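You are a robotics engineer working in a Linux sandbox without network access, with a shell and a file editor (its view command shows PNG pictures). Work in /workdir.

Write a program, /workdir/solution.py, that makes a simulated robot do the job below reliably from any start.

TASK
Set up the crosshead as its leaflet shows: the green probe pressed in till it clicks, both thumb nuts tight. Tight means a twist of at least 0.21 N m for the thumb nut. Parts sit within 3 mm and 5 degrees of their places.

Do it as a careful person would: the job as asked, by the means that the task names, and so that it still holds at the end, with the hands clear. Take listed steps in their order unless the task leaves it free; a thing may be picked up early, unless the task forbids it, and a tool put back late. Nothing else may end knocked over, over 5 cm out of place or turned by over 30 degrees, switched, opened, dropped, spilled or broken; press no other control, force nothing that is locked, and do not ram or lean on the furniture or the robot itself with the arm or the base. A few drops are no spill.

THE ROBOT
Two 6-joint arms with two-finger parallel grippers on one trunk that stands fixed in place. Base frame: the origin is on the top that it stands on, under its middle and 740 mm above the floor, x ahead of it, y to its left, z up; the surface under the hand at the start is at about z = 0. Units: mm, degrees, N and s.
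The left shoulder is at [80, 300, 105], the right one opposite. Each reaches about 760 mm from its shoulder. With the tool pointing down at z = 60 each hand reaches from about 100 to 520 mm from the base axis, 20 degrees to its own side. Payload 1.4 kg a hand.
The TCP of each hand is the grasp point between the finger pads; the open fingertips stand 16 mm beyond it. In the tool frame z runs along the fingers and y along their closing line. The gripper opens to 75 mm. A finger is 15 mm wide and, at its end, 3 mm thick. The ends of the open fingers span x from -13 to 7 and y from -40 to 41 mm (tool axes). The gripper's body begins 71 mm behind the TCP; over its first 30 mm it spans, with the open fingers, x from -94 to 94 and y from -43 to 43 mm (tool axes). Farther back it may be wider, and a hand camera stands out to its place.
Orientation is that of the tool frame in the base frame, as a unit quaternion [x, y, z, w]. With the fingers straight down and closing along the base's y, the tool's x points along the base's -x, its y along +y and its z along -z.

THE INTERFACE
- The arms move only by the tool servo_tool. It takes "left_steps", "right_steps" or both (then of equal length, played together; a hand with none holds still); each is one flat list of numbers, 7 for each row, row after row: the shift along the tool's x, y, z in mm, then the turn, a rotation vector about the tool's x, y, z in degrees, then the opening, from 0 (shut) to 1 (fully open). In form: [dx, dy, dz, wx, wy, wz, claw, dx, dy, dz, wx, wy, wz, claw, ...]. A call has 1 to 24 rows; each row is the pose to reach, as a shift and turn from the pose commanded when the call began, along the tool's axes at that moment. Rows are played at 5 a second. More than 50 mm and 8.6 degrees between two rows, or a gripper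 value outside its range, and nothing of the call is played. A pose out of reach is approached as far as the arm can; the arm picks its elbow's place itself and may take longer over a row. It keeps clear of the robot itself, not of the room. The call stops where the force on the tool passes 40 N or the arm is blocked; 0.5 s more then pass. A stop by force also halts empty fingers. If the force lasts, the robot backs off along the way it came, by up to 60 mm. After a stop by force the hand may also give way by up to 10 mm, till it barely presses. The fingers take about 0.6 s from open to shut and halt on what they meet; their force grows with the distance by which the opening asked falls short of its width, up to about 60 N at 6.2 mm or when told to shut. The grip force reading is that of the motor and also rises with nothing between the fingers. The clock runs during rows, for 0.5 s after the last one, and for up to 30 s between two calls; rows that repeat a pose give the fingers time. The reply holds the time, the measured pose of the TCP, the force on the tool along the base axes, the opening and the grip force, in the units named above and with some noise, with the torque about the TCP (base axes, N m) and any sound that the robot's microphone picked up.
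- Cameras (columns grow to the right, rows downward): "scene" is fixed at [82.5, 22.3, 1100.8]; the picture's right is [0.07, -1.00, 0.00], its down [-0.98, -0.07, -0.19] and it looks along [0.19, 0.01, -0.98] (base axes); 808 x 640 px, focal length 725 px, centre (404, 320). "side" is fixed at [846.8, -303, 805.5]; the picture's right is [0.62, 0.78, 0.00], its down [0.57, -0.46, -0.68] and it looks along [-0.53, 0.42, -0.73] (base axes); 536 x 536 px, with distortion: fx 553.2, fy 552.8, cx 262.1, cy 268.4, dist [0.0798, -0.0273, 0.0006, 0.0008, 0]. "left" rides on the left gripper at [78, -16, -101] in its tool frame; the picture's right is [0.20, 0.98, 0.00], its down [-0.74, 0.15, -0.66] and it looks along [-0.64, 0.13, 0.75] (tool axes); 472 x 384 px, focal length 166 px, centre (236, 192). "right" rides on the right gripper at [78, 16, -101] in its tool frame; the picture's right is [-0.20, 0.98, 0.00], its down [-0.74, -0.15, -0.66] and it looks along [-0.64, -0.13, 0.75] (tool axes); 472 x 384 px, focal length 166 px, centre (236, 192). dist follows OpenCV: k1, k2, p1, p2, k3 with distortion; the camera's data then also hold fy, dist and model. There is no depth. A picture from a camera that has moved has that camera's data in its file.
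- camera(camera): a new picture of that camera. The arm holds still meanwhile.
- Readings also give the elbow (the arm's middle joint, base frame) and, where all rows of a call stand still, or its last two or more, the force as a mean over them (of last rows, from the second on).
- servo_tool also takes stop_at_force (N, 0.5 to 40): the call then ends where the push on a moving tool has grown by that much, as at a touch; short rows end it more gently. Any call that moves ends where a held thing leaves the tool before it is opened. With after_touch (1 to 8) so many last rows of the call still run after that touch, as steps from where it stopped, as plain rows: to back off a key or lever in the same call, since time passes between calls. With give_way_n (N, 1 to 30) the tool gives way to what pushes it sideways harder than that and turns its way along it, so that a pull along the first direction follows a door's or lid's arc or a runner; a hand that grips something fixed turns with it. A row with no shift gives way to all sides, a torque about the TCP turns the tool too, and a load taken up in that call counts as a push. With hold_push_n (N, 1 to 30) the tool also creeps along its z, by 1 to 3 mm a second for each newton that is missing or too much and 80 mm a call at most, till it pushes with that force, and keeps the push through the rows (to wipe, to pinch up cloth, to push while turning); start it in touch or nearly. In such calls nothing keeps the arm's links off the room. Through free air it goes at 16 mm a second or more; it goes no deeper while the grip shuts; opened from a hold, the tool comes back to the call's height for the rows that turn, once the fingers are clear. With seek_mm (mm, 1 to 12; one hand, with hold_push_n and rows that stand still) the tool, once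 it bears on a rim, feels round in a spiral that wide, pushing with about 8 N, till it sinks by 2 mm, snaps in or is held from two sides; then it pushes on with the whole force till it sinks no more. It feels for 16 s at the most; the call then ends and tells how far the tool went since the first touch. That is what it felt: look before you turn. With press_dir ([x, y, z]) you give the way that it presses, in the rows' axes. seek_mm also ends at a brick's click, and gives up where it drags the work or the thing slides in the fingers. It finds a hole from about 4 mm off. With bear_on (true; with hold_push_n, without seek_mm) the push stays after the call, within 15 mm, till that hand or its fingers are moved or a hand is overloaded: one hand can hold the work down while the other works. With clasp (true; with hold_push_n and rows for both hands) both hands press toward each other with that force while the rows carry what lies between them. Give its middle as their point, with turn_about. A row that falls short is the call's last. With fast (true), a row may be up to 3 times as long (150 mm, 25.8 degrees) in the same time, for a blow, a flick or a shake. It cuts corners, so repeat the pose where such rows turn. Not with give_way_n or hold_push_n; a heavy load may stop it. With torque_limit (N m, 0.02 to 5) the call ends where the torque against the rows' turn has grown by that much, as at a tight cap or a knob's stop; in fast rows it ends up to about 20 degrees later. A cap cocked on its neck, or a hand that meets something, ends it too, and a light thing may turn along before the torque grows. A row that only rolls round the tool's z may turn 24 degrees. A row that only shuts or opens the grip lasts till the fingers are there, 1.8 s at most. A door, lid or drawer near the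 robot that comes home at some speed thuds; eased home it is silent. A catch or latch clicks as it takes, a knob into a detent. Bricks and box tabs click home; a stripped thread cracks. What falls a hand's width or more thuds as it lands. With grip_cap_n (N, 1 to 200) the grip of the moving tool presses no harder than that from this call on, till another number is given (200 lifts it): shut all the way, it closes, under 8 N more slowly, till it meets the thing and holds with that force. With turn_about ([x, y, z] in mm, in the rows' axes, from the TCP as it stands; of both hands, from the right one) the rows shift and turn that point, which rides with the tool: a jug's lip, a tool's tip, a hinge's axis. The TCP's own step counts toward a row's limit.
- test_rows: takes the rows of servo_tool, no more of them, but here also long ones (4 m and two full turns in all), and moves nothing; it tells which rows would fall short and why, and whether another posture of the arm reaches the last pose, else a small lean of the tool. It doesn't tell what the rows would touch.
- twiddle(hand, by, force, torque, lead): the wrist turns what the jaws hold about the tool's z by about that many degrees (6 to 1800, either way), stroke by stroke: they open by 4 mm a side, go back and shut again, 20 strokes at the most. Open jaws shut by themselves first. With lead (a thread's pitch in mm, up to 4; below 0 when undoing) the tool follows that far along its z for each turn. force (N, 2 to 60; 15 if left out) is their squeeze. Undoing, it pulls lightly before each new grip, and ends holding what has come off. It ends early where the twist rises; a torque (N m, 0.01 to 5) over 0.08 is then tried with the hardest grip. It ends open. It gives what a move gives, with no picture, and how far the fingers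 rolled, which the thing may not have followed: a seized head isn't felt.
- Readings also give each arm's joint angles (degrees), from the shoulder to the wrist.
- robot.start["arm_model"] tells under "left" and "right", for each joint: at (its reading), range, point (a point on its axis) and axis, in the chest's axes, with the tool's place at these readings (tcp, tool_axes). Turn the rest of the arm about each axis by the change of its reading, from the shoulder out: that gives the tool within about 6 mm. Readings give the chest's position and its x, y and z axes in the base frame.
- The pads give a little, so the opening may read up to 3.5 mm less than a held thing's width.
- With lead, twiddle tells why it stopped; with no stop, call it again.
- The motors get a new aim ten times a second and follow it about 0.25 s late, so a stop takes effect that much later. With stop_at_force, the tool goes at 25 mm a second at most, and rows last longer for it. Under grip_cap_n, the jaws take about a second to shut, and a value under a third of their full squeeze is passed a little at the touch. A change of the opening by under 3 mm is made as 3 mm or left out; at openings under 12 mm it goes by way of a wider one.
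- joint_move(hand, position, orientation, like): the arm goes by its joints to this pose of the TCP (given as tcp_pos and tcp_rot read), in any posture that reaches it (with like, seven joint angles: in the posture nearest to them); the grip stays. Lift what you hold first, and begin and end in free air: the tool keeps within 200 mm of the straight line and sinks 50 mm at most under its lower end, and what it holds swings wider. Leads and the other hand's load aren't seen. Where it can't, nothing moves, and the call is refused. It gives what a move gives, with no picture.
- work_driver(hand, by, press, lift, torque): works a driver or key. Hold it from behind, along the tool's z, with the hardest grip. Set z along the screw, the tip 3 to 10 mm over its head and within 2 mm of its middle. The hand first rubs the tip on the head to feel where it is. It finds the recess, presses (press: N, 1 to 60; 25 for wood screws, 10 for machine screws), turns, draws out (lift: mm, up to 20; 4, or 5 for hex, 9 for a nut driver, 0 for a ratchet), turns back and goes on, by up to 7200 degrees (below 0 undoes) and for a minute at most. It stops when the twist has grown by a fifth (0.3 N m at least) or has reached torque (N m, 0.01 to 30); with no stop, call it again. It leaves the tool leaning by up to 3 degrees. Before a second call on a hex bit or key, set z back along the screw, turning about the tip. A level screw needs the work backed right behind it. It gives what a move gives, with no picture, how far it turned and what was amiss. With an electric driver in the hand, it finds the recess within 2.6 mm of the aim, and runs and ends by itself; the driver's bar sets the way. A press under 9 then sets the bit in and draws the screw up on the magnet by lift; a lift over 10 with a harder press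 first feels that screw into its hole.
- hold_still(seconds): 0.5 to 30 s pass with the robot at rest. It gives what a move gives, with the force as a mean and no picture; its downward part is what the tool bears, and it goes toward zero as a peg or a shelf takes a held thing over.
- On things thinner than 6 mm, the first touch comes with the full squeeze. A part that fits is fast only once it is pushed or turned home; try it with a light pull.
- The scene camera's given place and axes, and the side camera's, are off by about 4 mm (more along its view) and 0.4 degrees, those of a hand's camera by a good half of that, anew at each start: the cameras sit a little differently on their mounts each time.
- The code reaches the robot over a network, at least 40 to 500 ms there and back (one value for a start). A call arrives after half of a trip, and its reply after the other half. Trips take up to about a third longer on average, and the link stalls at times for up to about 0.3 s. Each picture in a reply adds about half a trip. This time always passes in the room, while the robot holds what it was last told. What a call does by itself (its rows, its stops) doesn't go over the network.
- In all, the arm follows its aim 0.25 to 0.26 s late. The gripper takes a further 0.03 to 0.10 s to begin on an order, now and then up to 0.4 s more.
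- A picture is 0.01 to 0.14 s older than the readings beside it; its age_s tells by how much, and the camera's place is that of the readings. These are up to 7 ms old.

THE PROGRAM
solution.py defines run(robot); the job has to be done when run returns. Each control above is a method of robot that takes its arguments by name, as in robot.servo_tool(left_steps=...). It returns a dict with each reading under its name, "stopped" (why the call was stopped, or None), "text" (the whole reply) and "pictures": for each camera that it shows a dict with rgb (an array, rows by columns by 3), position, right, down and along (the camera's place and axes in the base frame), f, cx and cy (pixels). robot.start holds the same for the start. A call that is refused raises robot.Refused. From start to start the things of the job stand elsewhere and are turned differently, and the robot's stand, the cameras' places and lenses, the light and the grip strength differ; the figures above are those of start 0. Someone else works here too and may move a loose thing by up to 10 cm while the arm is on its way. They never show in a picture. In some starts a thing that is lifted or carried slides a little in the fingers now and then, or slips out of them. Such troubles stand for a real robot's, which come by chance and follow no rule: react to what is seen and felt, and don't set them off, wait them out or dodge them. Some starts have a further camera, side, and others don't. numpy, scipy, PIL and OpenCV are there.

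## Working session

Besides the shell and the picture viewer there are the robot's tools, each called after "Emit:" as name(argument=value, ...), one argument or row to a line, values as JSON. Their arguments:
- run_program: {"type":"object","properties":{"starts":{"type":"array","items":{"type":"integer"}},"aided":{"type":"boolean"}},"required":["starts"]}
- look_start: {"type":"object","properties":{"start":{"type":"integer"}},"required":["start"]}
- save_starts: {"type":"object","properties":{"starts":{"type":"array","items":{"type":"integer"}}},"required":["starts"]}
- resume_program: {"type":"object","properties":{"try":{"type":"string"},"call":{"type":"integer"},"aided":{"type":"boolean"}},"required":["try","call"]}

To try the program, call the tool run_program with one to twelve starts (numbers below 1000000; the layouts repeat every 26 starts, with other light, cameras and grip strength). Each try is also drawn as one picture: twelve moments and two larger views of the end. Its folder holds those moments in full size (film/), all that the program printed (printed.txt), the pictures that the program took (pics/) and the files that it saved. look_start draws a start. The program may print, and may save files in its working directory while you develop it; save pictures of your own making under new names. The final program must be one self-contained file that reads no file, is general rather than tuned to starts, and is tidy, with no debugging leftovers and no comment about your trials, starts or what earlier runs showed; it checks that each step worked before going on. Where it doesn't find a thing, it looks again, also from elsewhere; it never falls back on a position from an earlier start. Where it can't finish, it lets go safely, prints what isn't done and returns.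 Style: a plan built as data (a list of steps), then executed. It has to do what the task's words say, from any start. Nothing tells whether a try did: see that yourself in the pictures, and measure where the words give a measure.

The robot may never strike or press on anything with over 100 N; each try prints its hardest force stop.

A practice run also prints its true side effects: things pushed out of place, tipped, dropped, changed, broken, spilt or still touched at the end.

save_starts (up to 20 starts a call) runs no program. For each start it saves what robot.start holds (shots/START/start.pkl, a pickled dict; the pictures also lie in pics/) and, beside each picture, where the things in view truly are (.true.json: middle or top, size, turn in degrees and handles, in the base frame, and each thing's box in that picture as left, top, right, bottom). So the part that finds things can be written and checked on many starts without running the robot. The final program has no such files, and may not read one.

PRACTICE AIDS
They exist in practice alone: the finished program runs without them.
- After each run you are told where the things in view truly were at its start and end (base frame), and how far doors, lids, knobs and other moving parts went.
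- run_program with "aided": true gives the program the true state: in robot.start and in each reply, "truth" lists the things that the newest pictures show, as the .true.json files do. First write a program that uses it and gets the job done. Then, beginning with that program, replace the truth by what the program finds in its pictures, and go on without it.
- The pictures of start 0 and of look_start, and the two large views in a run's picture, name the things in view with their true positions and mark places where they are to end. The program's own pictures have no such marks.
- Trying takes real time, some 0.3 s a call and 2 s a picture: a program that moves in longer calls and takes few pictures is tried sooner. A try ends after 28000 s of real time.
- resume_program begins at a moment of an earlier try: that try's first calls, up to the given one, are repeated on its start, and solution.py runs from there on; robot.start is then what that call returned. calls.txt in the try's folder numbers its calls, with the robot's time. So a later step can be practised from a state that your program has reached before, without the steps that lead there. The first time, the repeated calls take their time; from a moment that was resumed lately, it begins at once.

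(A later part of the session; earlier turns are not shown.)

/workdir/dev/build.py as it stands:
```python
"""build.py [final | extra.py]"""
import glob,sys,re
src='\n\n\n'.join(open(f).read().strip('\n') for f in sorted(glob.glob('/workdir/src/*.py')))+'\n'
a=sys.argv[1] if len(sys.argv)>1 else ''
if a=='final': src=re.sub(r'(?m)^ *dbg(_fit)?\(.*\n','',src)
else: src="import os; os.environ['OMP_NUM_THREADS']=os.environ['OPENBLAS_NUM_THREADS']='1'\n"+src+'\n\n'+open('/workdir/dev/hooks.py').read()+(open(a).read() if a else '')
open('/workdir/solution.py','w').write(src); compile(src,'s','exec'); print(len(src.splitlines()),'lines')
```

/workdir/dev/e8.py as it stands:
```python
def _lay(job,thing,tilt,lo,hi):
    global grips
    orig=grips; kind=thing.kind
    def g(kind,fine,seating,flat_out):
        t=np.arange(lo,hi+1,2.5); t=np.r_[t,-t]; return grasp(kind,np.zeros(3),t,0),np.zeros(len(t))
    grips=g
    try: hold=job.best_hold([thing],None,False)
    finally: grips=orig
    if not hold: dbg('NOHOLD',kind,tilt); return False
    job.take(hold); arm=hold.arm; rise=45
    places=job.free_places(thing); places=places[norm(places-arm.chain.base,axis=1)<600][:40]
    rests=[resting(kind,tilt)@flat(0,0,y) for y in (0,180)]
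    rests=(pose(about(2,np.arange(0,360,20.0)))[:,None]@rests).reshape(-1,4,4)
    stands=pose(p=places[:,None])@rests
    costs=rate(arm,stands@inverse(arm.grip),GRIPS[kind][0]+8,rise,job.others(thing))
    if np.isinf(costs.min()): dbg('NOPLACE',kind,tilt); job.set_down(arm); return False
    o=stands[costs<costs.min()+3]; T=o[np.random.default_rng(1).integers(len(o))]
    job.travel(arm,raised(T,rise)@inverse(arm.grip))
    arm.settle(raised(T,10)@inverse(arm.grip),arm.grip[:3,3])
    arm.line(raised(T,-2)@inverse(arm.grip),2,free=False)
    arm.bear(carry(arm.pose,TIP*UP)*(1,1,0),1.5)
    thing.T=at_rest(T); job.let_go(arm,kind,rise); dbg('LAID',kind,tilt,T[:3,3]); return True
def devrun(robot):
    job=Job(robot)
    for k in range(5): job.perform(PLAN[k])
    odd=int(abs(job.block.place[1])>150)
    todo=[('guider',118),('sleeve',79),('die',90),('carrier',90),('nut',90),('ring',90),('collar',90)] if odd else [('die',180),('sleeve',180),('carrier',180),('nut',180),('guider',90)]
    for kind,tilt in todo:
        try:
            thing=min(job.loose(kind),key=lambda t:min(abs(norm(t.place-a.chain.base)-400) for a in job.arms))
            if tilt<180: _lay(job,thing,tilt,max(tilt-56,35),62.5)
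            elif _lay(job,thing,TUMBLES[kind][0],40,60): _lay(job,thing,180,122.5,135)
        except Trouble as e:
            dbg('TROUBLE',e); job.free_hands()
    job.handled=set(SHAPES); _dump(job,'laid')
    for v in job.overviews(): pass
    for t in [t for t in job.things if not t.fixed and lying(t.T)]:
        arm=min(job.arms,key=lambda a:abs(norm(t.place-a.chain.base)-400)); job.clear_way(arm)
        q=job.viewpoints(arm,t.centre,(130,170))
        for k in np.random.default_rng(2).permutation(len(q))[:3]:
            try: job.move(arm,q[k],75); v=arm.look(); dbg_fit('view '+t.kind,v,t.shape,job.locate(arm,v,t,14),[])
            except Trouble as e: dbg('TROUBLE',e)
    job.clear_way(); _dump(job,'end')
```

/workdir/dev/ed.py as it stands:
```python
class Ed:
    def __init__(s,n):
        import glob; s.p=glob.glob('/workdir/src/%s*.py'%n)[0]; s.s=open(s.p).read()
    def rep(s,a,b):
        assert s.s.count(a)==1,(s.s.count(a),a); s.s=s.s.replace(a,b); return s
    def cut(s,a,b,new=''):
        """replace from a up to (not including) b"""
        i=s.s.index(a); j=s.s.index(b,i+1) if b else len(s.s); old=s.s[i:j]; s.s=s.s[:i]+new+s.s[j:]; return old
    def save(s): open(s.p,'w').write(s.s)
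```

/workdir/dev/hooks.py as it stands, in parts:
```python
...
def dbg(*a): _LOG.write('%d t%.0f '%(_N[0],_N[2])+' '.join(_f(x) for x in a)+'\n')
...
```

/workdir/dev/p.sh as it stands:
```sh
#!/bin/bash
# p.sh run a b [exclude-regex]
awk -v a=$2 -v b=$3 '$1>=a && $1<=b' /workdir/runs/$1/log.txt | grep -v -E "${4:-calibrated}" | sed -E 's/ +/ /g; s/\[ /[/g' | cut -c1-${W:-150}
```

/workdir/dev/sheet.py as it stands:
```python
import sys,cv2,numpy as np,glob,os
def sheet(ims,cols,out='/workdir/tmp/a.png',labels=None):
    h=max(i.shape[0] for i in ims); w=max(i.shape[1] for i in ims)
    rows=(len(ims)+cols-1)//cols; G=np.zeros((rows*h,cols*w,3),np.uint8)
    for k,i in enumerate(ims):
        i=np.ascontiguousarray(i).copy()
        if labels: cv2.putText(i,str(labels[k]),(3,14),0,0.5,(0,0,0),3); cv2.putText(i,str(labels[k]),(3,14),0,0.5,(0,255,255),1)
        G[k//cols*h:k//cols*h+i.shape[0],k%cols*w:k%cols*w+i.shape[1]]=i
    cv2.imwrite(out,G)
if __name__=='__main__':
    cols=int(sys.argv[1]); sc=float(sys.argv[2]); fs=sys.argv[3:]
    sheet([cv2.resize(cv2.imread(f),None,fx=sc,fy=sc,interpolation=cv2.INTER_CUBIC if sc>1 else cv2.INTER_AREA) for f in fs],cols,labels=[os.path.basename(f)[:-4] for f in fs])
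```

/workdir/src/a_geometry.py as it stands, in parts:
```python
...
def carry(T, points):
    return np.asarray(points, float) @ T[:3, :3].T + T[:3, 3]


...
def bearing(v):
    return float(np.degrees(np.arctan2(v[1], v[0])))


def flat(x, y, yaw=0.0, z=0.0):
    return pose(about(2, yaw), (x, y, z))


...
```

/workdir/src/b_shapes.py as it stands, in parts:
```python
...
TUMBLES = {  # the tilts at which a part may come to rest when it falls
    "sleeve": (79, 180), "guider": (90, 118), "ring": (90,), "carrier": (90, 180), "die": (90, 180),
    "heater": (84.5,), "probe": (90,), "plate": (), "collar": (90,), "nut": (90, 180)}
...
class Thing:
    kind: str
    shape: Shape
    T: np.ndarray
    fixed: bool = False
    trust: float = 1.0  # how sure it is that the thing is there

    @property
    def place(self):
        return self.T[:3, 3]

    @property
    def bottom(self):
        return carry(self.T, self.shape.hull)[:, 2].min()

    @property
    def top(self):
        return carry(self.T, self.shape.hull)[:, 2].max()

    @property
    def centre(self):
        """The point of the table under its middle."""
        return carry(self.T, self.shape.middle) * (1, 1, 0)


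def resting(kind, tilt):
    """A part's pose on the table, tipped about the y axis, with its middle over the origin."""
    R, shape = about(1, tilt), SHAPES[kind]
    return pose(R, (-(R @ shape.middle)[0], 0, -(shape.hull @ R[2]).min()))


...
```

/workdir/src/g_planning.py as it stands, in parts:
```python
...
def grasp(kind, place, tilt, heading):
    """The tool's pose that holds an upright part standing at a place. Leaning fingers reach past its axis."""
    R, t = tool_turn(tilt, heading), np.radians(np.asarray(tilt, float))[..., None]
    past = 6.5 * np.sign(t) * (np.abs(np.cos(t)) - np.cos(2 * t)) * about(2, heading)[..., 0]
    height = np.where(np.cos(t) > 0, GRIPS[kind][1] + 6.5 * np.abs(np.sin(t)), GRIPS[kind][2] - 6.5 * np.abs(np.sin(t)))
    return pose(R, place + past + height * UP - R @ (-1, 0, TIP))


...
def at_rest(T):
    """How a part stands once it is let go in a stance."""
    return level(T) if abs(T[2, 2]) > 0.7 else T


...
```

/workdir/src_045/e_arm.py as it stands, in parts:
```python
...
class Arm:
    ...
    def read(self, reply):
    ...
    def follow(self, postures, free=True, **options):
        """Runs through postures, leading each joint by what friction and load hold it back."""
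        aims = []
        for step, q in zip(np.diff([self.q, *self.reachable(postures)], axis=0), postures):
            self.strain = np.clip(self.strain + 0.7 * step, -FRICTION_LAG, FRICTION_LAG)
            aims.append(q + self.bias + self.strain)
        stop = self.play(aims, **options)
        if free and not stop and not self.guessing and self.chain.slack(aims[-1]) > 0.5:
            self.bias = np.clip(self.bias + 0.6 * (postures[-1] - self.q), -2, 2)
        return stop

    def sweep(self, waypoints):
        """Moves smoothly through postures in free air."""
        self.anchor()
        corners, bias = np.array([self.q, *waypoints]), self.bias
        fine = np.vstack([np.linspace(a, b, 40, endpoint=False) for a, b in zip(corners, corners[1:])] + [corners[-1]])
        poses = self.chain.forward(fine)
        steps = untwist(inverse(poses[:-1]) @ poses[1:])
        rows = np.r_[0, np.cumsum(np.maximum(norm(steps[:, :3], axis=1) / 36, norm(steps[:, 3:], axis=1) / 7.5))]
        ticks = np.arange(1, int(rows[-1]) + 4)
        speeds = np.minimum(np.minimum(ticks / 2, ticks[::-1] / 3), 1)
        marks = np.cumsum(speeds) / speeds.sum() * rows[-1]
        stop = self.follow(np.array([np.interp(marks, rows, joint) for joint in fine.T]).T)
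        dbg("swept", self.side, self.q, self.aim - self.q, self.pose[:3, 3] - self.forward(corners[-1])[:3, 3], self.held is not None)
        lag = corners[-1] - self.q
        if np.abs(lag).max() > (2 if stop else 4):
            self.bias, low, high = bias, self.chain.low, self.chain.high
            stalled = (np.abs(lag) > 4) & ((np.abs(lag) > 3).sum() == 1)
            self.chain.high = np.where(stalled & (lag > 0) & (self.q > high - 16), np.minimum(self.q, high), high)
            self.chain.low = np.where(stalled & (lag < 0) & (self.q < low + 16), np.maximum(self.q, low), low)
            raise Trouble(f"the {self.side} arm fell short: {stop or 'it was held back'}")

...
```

Emit:
run_program(
  starts=[1,4],
  aided=true,
)

```text
start 1: the program ran to its end; ended at 342 s after 172 calls; force stops 0; side effects: none; picture: runs/046_start1/film.png
truly, at the start (base frame, mm): flow sleeve middle [488.0, 87.0, 20.0], turned 98.0 degrees; brass guider middle [169.0, 221.0, 22.0], turned 98.0 degrees; melt ring middle [482.0, 192.0, 8.0], turned 86.0 degrees; die carrier middle [404.0, 273.0, 11.0], turned -112.0 degrees; nosed die middle [452.0, 419.0, 13.0], turned 93.0 degrees; clamp plate middle [370.0, -29.0, 5.0], turned 26.0 degrees; thrust collar middle [209.0, -64.0, 5.0], turned 8.0 degrees; thrust collar middle [329.0, -263.0, 5.0], turned -31.0 degrees; cartridge heater middle [318.0, -167.0, 29.0], turned 149.0 degrees; cartridge heater middle [501.0, -10.0, 29.0], turned 106.0 degrees; cartridge heater middle [540.0, -47.0, 29.0], turned -94.0 degrees; cartridge heater middle [372.0, -157.0, 29.0], turned -88.0 degrees; thumb nut middle [151.0, 105.0, 7.0], turned -90.0 degrees; thumb nut middle [210.0, -119.0, 7.0], turned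 -153.0 degrees; heat probe middle [470.0, -5.0, 45.0], turned -90.0 degrees; crosshead leaflet middle [675.0, 164.0, 133.0], turned -91.0 degrees
truly, at the end (base frame, mm): flow sleeve middle [193.0, 31.0, 20.0], turned 85.0 degrees; brass guider middle [280.0, -2.0, 22.0], turned 48.0 degrees; melt ring middle [482.0, 192.0, 8.0], turned 86.0 degrees; die carrier middle [405.0, 360.0, 11.0], turned -112.0 degrees; nosed die middle [286.0, 297.0, 13.0], turned 132.0 degrees; clamp plate middle [370.0, -29.0, 5.0], turned 26.0 degrees; thrust collar middle [209.0, -64.0, 5.0], turned 8.0 degrees; thrust collar middle [329.0, -263.0, 5.0], turned -31.0 degrees; cartridge heater middle [318.0, -167.0, 29.0], turned 149.0 degrees; cartridge heater middle [501.0, -10.0, 29.0], turned 106.0 degrees; cartridge heater middle [540.0, -47.0, 29.0], turned -94.0 degrees; cartridge heater middle [372.0, -157.0, 29.0], turned -88.0 degrees; thumb nut middle [194.0, 149.0, 7.0], turned 169.0 degrees; thumb nut middle [210.0, -119.0, 7.0], turned -153.0 degrees; heat probe middle [470.0, -5.0, 45.0], turned -90.0 degrees

start 4: the program ran to its end; ended at 105 s after 52 calls; force stops 0; side effects: xh sleeve is still touched; picture: runs/046_start4/film.png
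truly, at the start (base frame, mm): flow sleeve middle [173.0, -169.0, 20.0], turned 45.0 degrees; brass guider middle [466.0, 116.0, 22.0], turned -100.0 degrees; melt ring middle [464.0, -92.0, 8.0], turned 154.0 degrees; die carrier middle [248.0, 129.0, 11.0], turned -57.0 degrees; nosed die middle [139.0, -50.0, 13.0], turned 78.0 degrees; clamp plate middle [488.0, -562.0, 5.0], turned -147.0 degrees; thrust collar middle [361.0, -53.0, 5.0], turned 89.0 degrees; thrust collar middle [313.0, -321.0, 5.0], turned -44.0 degrees; cartridge heater middle [170.0, -255.0, 29.0], turned -1.0 degrees; cartridge heater middle [353.0, -353.0, 29.0], turned 2.0 degrees; cartridge heater middle [542.0, -228.0, 29.0], turned -32.0 degrees; cartridge heater middle [261.0, -372.0, 29.0], turned 33.0 degrees; thumb nut middle [480.0, -208.0, 7.0], turned 173.0 degrees; thumb nut middle [524.0, -364.0, 7.0], turned 151.0 degrees; heat probe middle [470.0, -305.0, 45.0], turned -90.0 degrees; tooling clipboard middle [650.0, 305.0, 6.0], turned -83.0 degrees
truly, at the end (base frame, mm): flow sleeve middle [285.0, -2.0, 42.0], turned 106.0 degrees; brass guider middle [466.0, 116.0, 22.0], turned -100.0 degrees; melt ring middle [464.0, -92.0, 8.0], turned 154.0 degrees; die carrier middle [248.0, 129.0, 11.0], turned -57.0 degrees; nosed die middle [139.0, -50.0, 13.0], turned 78.0 degrees; clamp plate middle [488.0, -562.0, 5.0], turned -147.0 degrees; thrust collar middle [361.0, -53.0, 5.0], turned 89.0 degrees; thrust collar middle [313.0, -321.0, 5.0], turned -44.0 degrees; cartridge heater middle [170.0, -255.0, 29.0], turned -1.0 degrees; cartridge heater middle [353.0, -353.0, 29.0], turned 2.0 degrees; cartridge heater middle [542.0, -228.0, 29.0], turned -32.0 degrees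; cartridge heater middle [261.0, -372.0, 29.0], turned 33.0 degrees; thumb nut middle [480.0, -208.0, 7.0], turned 173.0 degrees; thumb nut middle [524.0, -364.0, 7.0], turned 151.0 degrees; heat probe middle [470.0, -305.0, 45.0], turned -90.0 degrees; crosshead leaflet middle [675.0, -166.0, 133.0], turned -90.0 degrees
sture(T), opening)
    ~~~~~~~~~^^^^^^^^^^^^^^^^^^^^^^^^^^^^^^
  File "solution.py", line 1504, in move
    arm.sweep(route(arm, arm.reachable(goal), things))
    ~~~~~~~~~^^^^^^^^^^^^^^^^^^^^^^^^^^^^^^^^^^^^^^^^^
  File "solution.py", line 771, in sweep
    raise Trouble(f"the {self.side} arm fell short: {stop or 'it was held back'}")
<run_path>.Trouble: the left arm fell short: it was held back
```

```bash
cd /workdir; W=170 dev/p.sh 046_start1 30 175 "calibrated|option|swept|found|sighted|at grasp|#" | head -70;  W=190 dev/p.sh 046_start4 28 60 "calibrated|option|found|sighted|at grasp|#" | head -40
```

```text
32 t80 hold die left 0.72 tilt 48 [4.28 0. 14.56] 20 bank 0.00
34 t85 TRUTH tooling clipboard [650. 605. 6.] 0
40 t93 shut 30.40 58.10 [-0.36 0.16 0.23 -0.14 -0.27 0.02] [-1.22 -0.41 0.51]
42 t95 TRUTH nosed die [448. 417. 33.] 2
42 t95 NOPLACE die 90
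42 t95 set down [280. 300. 0.] 60.00 [0]
44 t100 TRUTH nosed die [285. 298. 42.] 1
52 t111 hold sleeve right 1.71 tilt 45 [3.89 0. 35.89] 60 bank -0.00
58 t128 TRUTH nosed die [286. 297. 13.] 0
64 t137 shut 52.80 57.70 [-1.28 -0.07 -0.12 0.01 -0.27 0. ] [-0.72 -1.04 0.62]
66 t138 TRUTH flow sleeve [479. 80. 20.] 1
73 t155 TROUBLE the right hand was held back
74 t157 set down [190. 30. 0.] 40.00 [0]
77 t165 TRUTH flow sleeve [186. 28. 38.] 33
86 t178 hold carrier left 0.77 tilt 40 [3.08 0. 11.54] 0 bank -0.00
91 t192 TRUTH flow sleeve [193. 31. 20.] 0
99 t203 shut 53.10 57.70 [-1.33 0.28 -0.12 0.15 0.21 -0.02] [-0.86 0.31 0.32]
101 t205 TRUTH die carrier [394. 274. 28.] 1
101 t205 NOPLACE carrier 90
101 t205 set down [400. 360. 0.] 0.00 [0]
103 t209 TRUTH die carrier [401. 359. 35.] 0
111 t220 hold nut right 1.24 tilt 40 [3.08 0. 9.04] -260 bank 0.00
116 t236 TRUTH die carrier [405. 360. 11.] 0
116 t236 unsteady [-1.1 2.3 0.73]
125 t247 shut 28.10 57.90 [0.45 -0.62 -0.21 0.22 -0.17 0.08] [0.53 1.49 1.02]
127 t248 TRUTH thumb nut [149. 102. 25.] 1
127 t248 NOPLACE nut 90
127 t248 set down [190. 150. 0.] 0.00 [0]
129 t254 TRUTH thumb nut [195. 149. 30.] 1
139 t266 hold guider right 1.24 tilt 48 [4.28 0. 16.06] 90 bank -0.00
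141 t272 TRUTH thumb nut [194. 149. 7.] 0
148 t282 shut 28.70 58.00 [1.27 0.58 1.77 -0.04 0.09 -0.01] [-0.2 -0.8 0.75]
150 t284 TRUTH brass guider [167. 215. 51.] 2
150 t284 NOPLACE guider 90
150 t284 set down [280. 0. 0.] 40.00 [0]
152 t289 TRUTH brass guider [280. -2. 67.] 1
159 t300 STATE laid call 159
163 t313 TRUTH brass guider [280. -2. 22.] 0
172 t342 STATE end call 172
172 t342 END real 311
28 t72 swept left [52.9 -1.36 100.09 32.8 68.79 -16.04] [0.24 -0.26 0.31 -0.26 0.29 -0.07] [0.12 0.23 2.35] False
30 t74 swept left [41.82 11.28 83.72 50.77 48.57 -44.28] [-0.08 0.62 -0.43 0.45 -0.3 -0.23] [0.54 1.19 2.54] False
31 t74 NOHOLD guider 118
31 t74 hold sleeve left 0.86 tilt 45 [3.89 0. 35.89] -80 bank -0.00
32 t77 swept left [65.85 7.86 100.7 26.04 79.4 -8.41] [0.05 -0.9 0.86 -0.59 0.08 0. ] [-0.69 -2.24 -2.7 ] False
34 t79 swept left [76.05 15.89 106.89 9.77 86.7 -1.36] [-0.03 0.23 0.36 -0.39 0.06 0.17] [-1.29 0.45 1.71] False
41 t86 shut 53.10 50.20 [-0.91 1.14 -0.67 -0.21 -0.01 -0.37] [-0.41 1.22 1.03]
43 t87 TRUTH flow sleeve [170. -159. 20.] 0
44 t88 swept left [75.59 17.15 105.74 17.37 86.9 -0.83] [0.11 -2.01 -1.57 -2.53 0.06 0.05] [-1.5 13.19 -17.82] True
46 t95 swept left [29.45 24.21 95.88 68.19 60.95 66.4 ] [-0.21 -0.51 -0.06 0.76 -3.38 0.4 ] [13.54 0.17 -3.05] True
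50 t99 TROUBLE the left hand was held back
51 t101 set down [280. 0. 0.] 0.00 [0]
52 t105 swept left [67.68 8.97 112.13 39.22 126.6 61.49] [0.19 -1.48 -0.46 -2.1 2.49 -0.07] [-13.87 3.89 -9.29] True
52 t105 Traceback (most recent call last):
52 t105 END real 100
```

```bash
cd /workdir; cd dev; cat > /tmp/e.py <<'EOF'
from ed import Ed
e=Ed('e_')
e.rep('''            self.bias = np.clip(self.bias + 0.6 * (postures[-1] - self.q), -2, 2)
''','''            self.bias = np.clip(self.bias + 0.6 * (postures[-1] - self.q), -self.give, self.give)
''')
e.rep('''    @property
    def doubt(self):''','''    @property
    def give(self):
        """By how many degrees the joints may yield to what the arm carries."""
        return 5.0 if self.held and self.held.shape.radius > 20 else 2.0

    @property
    def doubt(self):''')
e.rep('''        if np.abs(lag).max() > (2 if stop else 4):''','''        if np.abs(lag).max() > (2 if stop else 2 + self.give):''')
e.save()
EOF
PYTHONPATH=. python /tmp/e.py; cd ..; python - <<'EOF'
s=open('dev/e8.py').read()
s=s.replace("def _lay(job,thing,tilt,lo,hi):","def _lay(job,thing,tilt,lo,hi,spare=12):")
s=s.replace("t=np.arange(lo,hi+1,2.5); t=np.r_[t,-t]; return grasp(kind,np.zeros(3),t,0),np.zeros(len(t))","t=np.arange(lo,hi+1,2.5); return grasp(kind,np.zeros(3),t,0),np.abs(t-lo)/2")
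s=s.replace("rests=[resting(kind,tilt)@flat(0,0,y) for y in (0,180)]","rests=[resting(kind,tilt-d)@flat(0,0,y) for y in (0,180) for d in range(0,spare+1,4)]")
s=s.replace("    if np.isinf(costs.min()): dbg('NOPLACE'","    costs+=np.abs(np.degrees(np.arccos(stands[...,2,2]))-tilt)*2\n    if np.isinf(costs.min()): dbg('NOPLACE'")
s=s.replace("thing.T=at_rest(T); job.let_go","thing.T=flat(*carry(T,thing.shape.middle)[:2],bearing(T[:,2]))@resting(kind,tilt); job.let_go")
s=s.replace("""            if tilt<180: _lay(job,thing,tilt,max(tilt-56,35),62.5)
            elif _lay(job,thing,TUMBLES[kind][0],40,60): _lay(job,thing,180,122.5,135)""","""            if _lay(job,thing,TUMBLES[kind][0],-35,-20) and tilt>90: _lay(job,thing,tilt,*((-120,-100) if tilt==180 else (-80,-60)),24 if tilt==180 else 4)""")
open('dev/e8.py','w').write(s)
EOF
python dev/build.py dev/e8.py
```

```text
2259 lines
```

Emit:
run_program(
  starts=[1,4],
  aided=true,
)

```text
start 1: the program ran to its end; ended at 469 s after 228 calls; force stops 0; side effects: none; picture: runs/047_start1/film.png
truly, at the start (base frame, mm): flow sleeve middle [488.0, 87.0, 20.0], turned 98.0 degrees; brass guider middle [169.0, 221.0, 22.0], turned 98.0 degrees; melt ring middle [482.0, 192.0, 8.0], turned 86.0 degrees; die carrier middle [404.0, 273.0, 11.0], turned -112.0 degrees; nosed die middle [452.0, 419.0, 13.0], turned 93.0 degrees; clamp plate middle [370.0, -29.0, 5.0], turned 26.0 degrees; thrust collar middle [209.0, -64.0, 5.0], turned 8.0 degrees; thrust collar middle [329.0, -263.0, 5.0], turned -31.0 degrees; cartridge heater middle [318.0, -167.0, 29.0], turned 149.0 degrees; cartridge heater middle [501.0, -10.0, 29.0], turned 106.0 degrees; cartridge heater middle [540.0,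 -47.0, 29.0], turned -94.0 degrees; cartridge heater middle [372.0, -157.0, 29.0], turned -88.0 degrees; thumb nut middle [151.0, 105.0, 7.0], turned -90.0 degrees; thumb nut middle [210.0, -119.0, 7.0], turned -153.0 degrees; heat probe middle [470.0, -5.0, 45.0], turned -90.0 degrees; crosshead leaflet middle [675.0, 164.0, 133.0], turned -91.0 degrees
truly, at the end (base frame, mm): flow sleeve middle [372.0, 416.0, 25.0], turned 49.0 degrees; brass guider middle [163.0, 56.0, 22.0], turned -121.0 degrees; melt ring middle [482.0, 192.0, 8.0], turned 86.0 degrees; die carrier middle [250.0, 330.0, 26.0], turned -30.0 degrees; nosed die middle [136.0, -3.0, 16.0], turned 152.0 degrees; clamp plate middle [370.0, -29.0, 5.0], turned 26.0 degrees; thrust collar middle [209.0, -64.0, 5.0], turned 8.0 degrees; thrust collar middle [329.0, -263.0, 5.0], turned -31.0 degrees; cartridge heater middle [318.0, -167.0, 29.0], turned 149.0 degrees; cartridge heater middle [501.0, -10.0, 29.0], turned 106.0 degrees; cartridge heater middle [540.0, -47.0, 29.0], turned -94.0 degrees; cartridge heater middle [372.0, -157.0, 29.0], turned -88.0 degrees; thumb nut middle [253.0, -34.0, 7.0], turned 148.0 degrees; thumb nut middle [210.0, -119.0, 7.0], turned -153.0 degrees; heat probe middle [470.0, -5.0, 45.0], turned -90.0 degrees

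start 4: the program ran to its end; ended at 466 s after 246 calls; force stops 0; side effects: none; picture: runs/047_start4/film.png
truly, at the start (base frame, mm): flow sleeve middle [173.0, -169.0, 20.0], turned 45.0 degrees; brass guider middle [466.0, 116.0, 22.0], turned -100.0 degrees; melt ring middle [464.0, -92.0, 8.0], turned 154.0 degrees; die carrier middle [248.0, 129.0, 11.0], turned -57.0 degrees; nosed die middle [139.0, -50.0, 13.0], turned 78.0 degrees; clamp plate middle [488.0, -562.0, 5.0], turned -147.0 degrees; thrust collar middle [361.0, -53.0, 5.0], turned 89.0 degrees; thrust collar middle [313.0, -321.0, 5.0], turned -44.0 degrees; cartridge heater middle [170.0, -255.0, 29.0], turned -1.0 degrees; cartridge heater middle [353.0, -353.0, 29.0], turned 2.0 degrees; cartridge heater middle [542.0, -228.0, 29.0], turned -32.0 degrees; cartridge heater middle [261.0, -372.0, 29.0], turned 33.0 degrees; thumb nut middle [480.0, -208.0, 7.0], turned 173.0 degrees; thumb nut middle [524.0, -364.0, 7.0], turned 151.0 degrees; heat probe middle [470.0, -305.0, 45.0], turned -90.0 degrees; tooling clipboard middle [650.0, 305.0, 6.0], turned -83.0 degrees
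truly, at the end (base frame, mm): flow sleeve middle [315.0, -479.0, 25.0], turned -166.0 degrees; brass guider middle [214.0, 25.0, 13.0], turned 165.0 degrees; melt ring middle [293.0, 218.0, 27.0], turned 111.0 degrees; die carrier middle [364.0, 63.0, 26.0], turned -130.0 degrees; nosed die middle [425.0, -2.0, 16.0], turned 70.0 degrees; clamp plate middle [488.0, -562.0, 5.0], turned -147.0 degrees; thrust collar middle [278.0, -34.0, 5.0], turned -51.0 degrees; thrust collar middle [313.0, -321.0, 5.0], turned -44.0 degrees; cartridge heater middle [170.0, -255.0, 29.0], turned -1.0 degrees; cartridge heater middle [353.0, -353.0, 29.0], turned 2.0 degrees; cartridge heater middle [542.0, -228.0, 29.0], turned -32.0 degrees; cartridge heater middle [261.0, -372.0, 29.0], turned 33.0 degrees; thumb nut middle [190.0, -94.0, 7.0], turned 122.0 degrees; thumb nut middle [524.0, -364.0, 7.0], turned 151.0 degrees; heat probe middle [470.0, -305.0, 45.0], turned -90.0 degrees
```

```bash
cd /workdir; for r in 047_start1 047_start4; do echo == $r; W=150 dev/p.sh $r 30 260 "calibrated|option|swept|found|sighted|at grasp|locate|grip|slid|shut|unsteady" | head -60; done; python dev/sheet.py 6 0.66 $(grep -h "view " runs/047_start4/log.txt | sed -E 's/.*#([0-9]+) .*/\1/' | awk '{printf "runs/047_start4/f%03d.jpg ",$1}') $(grep -h "view " runs/047_start1/log.txt | sed -E 's/.*#([0-9]+) .*/\1/' | awk '{printf "runs/047_start1/f%03d.jpg ",$1}')
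```

```text
== 047_start1
32 t82 hold die left 3.50 tilt -33 [-3.58 0. 14.53] -240 bank 0.00
35 t91 TRUTH tooling clipboard [650. 605. 6.] 0
44 t102 TRUTH nosed die [451. 418. 37.] 1
53 t125 LAID die 90 [123.56 -11.15 15.84]
54 t125 hold die left 14.69 tilt -100 [-7.06 0. 9.58] -120 bank 0.00
56 t128 TRUTH nosed die [136. -3. 15.] 90
56 t128 TROUBLE the die is not where it was seen
58 t132 hold sleeve left 2.77 tilt -35 [-3.92 0. 36.3 ] 80 bank -0.00
69 t151 TRUTH flow sleeve [487. 93. 26.] 2
79 t170 LAID sleeve 79 [389.63 420. 20.78]
79 t170 NOHOLD sleeve 180
79 t170 hold carrier left 8.03 tilt -25 [-2.62 0. 11.17] -250 bank 0.00
81 t175 TRUTH flow sleeve [372. 416. 25.] 79
90 t187 TRUTH die carrier [400. 274. 32.] 1
100 t209 LAID carrier 90 [161.87 19.4 25.37]
100 t209 hold carrier left 12.45 tilt -102 [-7.08 0. 14.63] -80 bank 0.00
102 t212 TRUTH die carrier [166. 33. 27.] 90
110 t225 TRUTH die carrier [167. 28. 75.] 90
110 t225 NOPLACE carrier 180
111 t225 set down [244.5 320.47 27. ] 176.57 [0]
113 t231 TRUTH die carrier [248. 326. 80.] 91
123 t244 hold nut left 4.79 tilt -30 [-3.25 0. 9.25] -190 bank 0.00
125 t249 TRUTH die carrier [250. 330. 26.] 90
131 t257 TRUTH thumb nut [149. 104. 27.] 0
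139 t276 LAID nut 90 [226.43 -2.34 13.84]
139 t276 hold nut right 3.90 tilt -118 [-6.27 0. 8.12] -20 bank 0.00
144 t292 TRUTH thumb nut [222. 1. 14.] 90
152 t303 TRUTH thumb nut [221. -1. 46.] 90
161 t322 LAID nut 180 [250.34 -28.1 17.59]
166 t322 hold guider left 11.34 tilt -33 [-3.58 0. 16.03] 20 bank 0.00
171 t339 TRUTH thumb nut [253. -34. 7.] 180
177 t348 TRUTH brass guider [171. 221. 63.] 1
183 t362 TROUBLE the left hand was held back
185 t364 set down [160. 60. 0.] 160.00 [0]
187 t370 TRUTH brass guider [160. 57. 66.] 1
196 t384 STATE laid call 196
200 t399 TRUTH brass guider [163. 56. 22.] 0
210 t426 #41 view carrier agree 0.96 n 51
212 t430 #43 view carrier agree 0.82 n 76
214 t435 #45 view carrier agree 0.63 n 117
216 t441 #47 view sleeve agree 0.68 n 77
218 t445 #49 view sleeve agree 0.63 n 89
220 t447 #51 view sleeve agree 0.57 n 89
222 t453 #53 view nut agree 0.90 n 30
224 t456 #55 view nut agree 0.90 n 30
226 t461 #57 view nut agree 0.66 n 38
228 t469 STATE end call 228
228 t469 END real 460
== 047_start4
32 t76 hold guider left 3.73 tilt -33 [-3.58 0. 16.03] -130 bank -0.00
34 t80 TRUTH tooling clipboard [650. 305. 6.] 0
43 t90 TRUTH brass guider [466. 116. 60.] 0
51 t106 LAID guider 90 [240.01 22.72 13.46]
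51 t106 hold guider left 1.31 tilt -80 [-7.41 0. 19.39] -20 bank 0.00
53 t109 TRUTH brass guider [210. 21. 15.] 90
63 t121 TRUTH brass guider [210. 22. 57.] 89
69 t132 LAID guider 118 [238.98 30. 22.75]
69 t132 hold sleeve right 2.46 tilt -35 [-3.92 0. 36.3 ] -240 bank 0.00
74 t148 TRUTH brass guider [214. 25. 13.] 118
80 t154 TRUTH flow sleeve [170. -158. 31.] 3
91 t177 LAID sleeve 79 [313.41 -499.33 20.78]
91 t177 hold die right 4.76 tilt -33 [-3.58 0. 14.53] -60 bank -0.00
93 t181 TRUTH flow sleeve [315. -479. 25.] 79
101 t192 TRUTH nosed die [136. -53. 38.] 1
109 t206 LAID die 90 [442.1 -4.4 15.84]
109 t206 hold carrier left 4.37 tilt -30 [-3.25 0. 11.75] 60 bank 0.00
114 t221 TRUTH nosed die [425. -2. 16.] 90
122 t230 TRUTH die carrier [249. 131. 34.] 1
131 t246 LAID carrier 90 [378.34 53. 26.04]
131 t246 hold nut right 14.32 tilt -22 [-2.33 0. 8.37] -270 bank -0.00
136 t261 TRUTH die carrier [364. 63. 26.] 90
146 t271 TRUTH thumb nut [482. -208. 26.] 0
146 t271 NOPLACE nut 90
146 t271 set down [190. -90. 0.] 40.00 [0]
148 t277 TRUTH thumb nut [188. -92. 27.] 2
154 t285 hold ring right 9.94 tilt -25 [-2.62 0. 6.17] -250 bank 0.00
157 t291 TRUTH thumb nut [190. -94. 7.] 0
167 t302 TRUTH melt ring [463. -91. 25.] 0
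175 t317 LAID ring 90 [317.35 212.68 26.41]
175 t317 hold collar right 5.85 tilt -27 [-2.92 0. 5.46] -220 bank -0.00
177 t322 TRUTH melt ring [293. 218. 27.] 90
186 t331 TRUTH thrust collar [363. -50. 23.] 0
186 t331 NOPLACE collar 90
186 t331 set down [280. -30. 0.] 0.00 [0]
189 t339 TRUTH thrust collar [280. -33. 24.] 2
195 t346 STATE laid call 195
199 t358 TRUTH thrust collar [278. -34. 5.] 0
209 t382 #37 view carrier agree 0.86 n 119
211 t386 #39 view carrier agree 0.92 n 102
213 t388 #41 view carrier agree 0.84 n 112
218 t401 #43 view guider agree 0.81 n 135
220 t405 #45 view guider agree 0.87 n 141
222 t408 #47 view guider agree 0.86 n 133
225 t415 #49 view sleeve agree 0.84 n 89
227 t420 TRUTH copper paste tin [710. -595. 30.] 0
227 t420 #51 view sleeve agree 1.00 n 24
229 t422 #53 view sleeve agree 0.90 n 24
231 t427 #55 view die agree 0.77 n 75
233 t429 #57 view die agree 0.81 n 76
235 t432 #59 view die agree 0.88 n 85
240 t448 #61 view ring agree 0.88 n 160
242 t453 #63 view ring agree 0.50 n 120
244 t458 #65 view ring agree 0.33 n 139
246 t466 STATE end call 246
246 t466 END real 447
```

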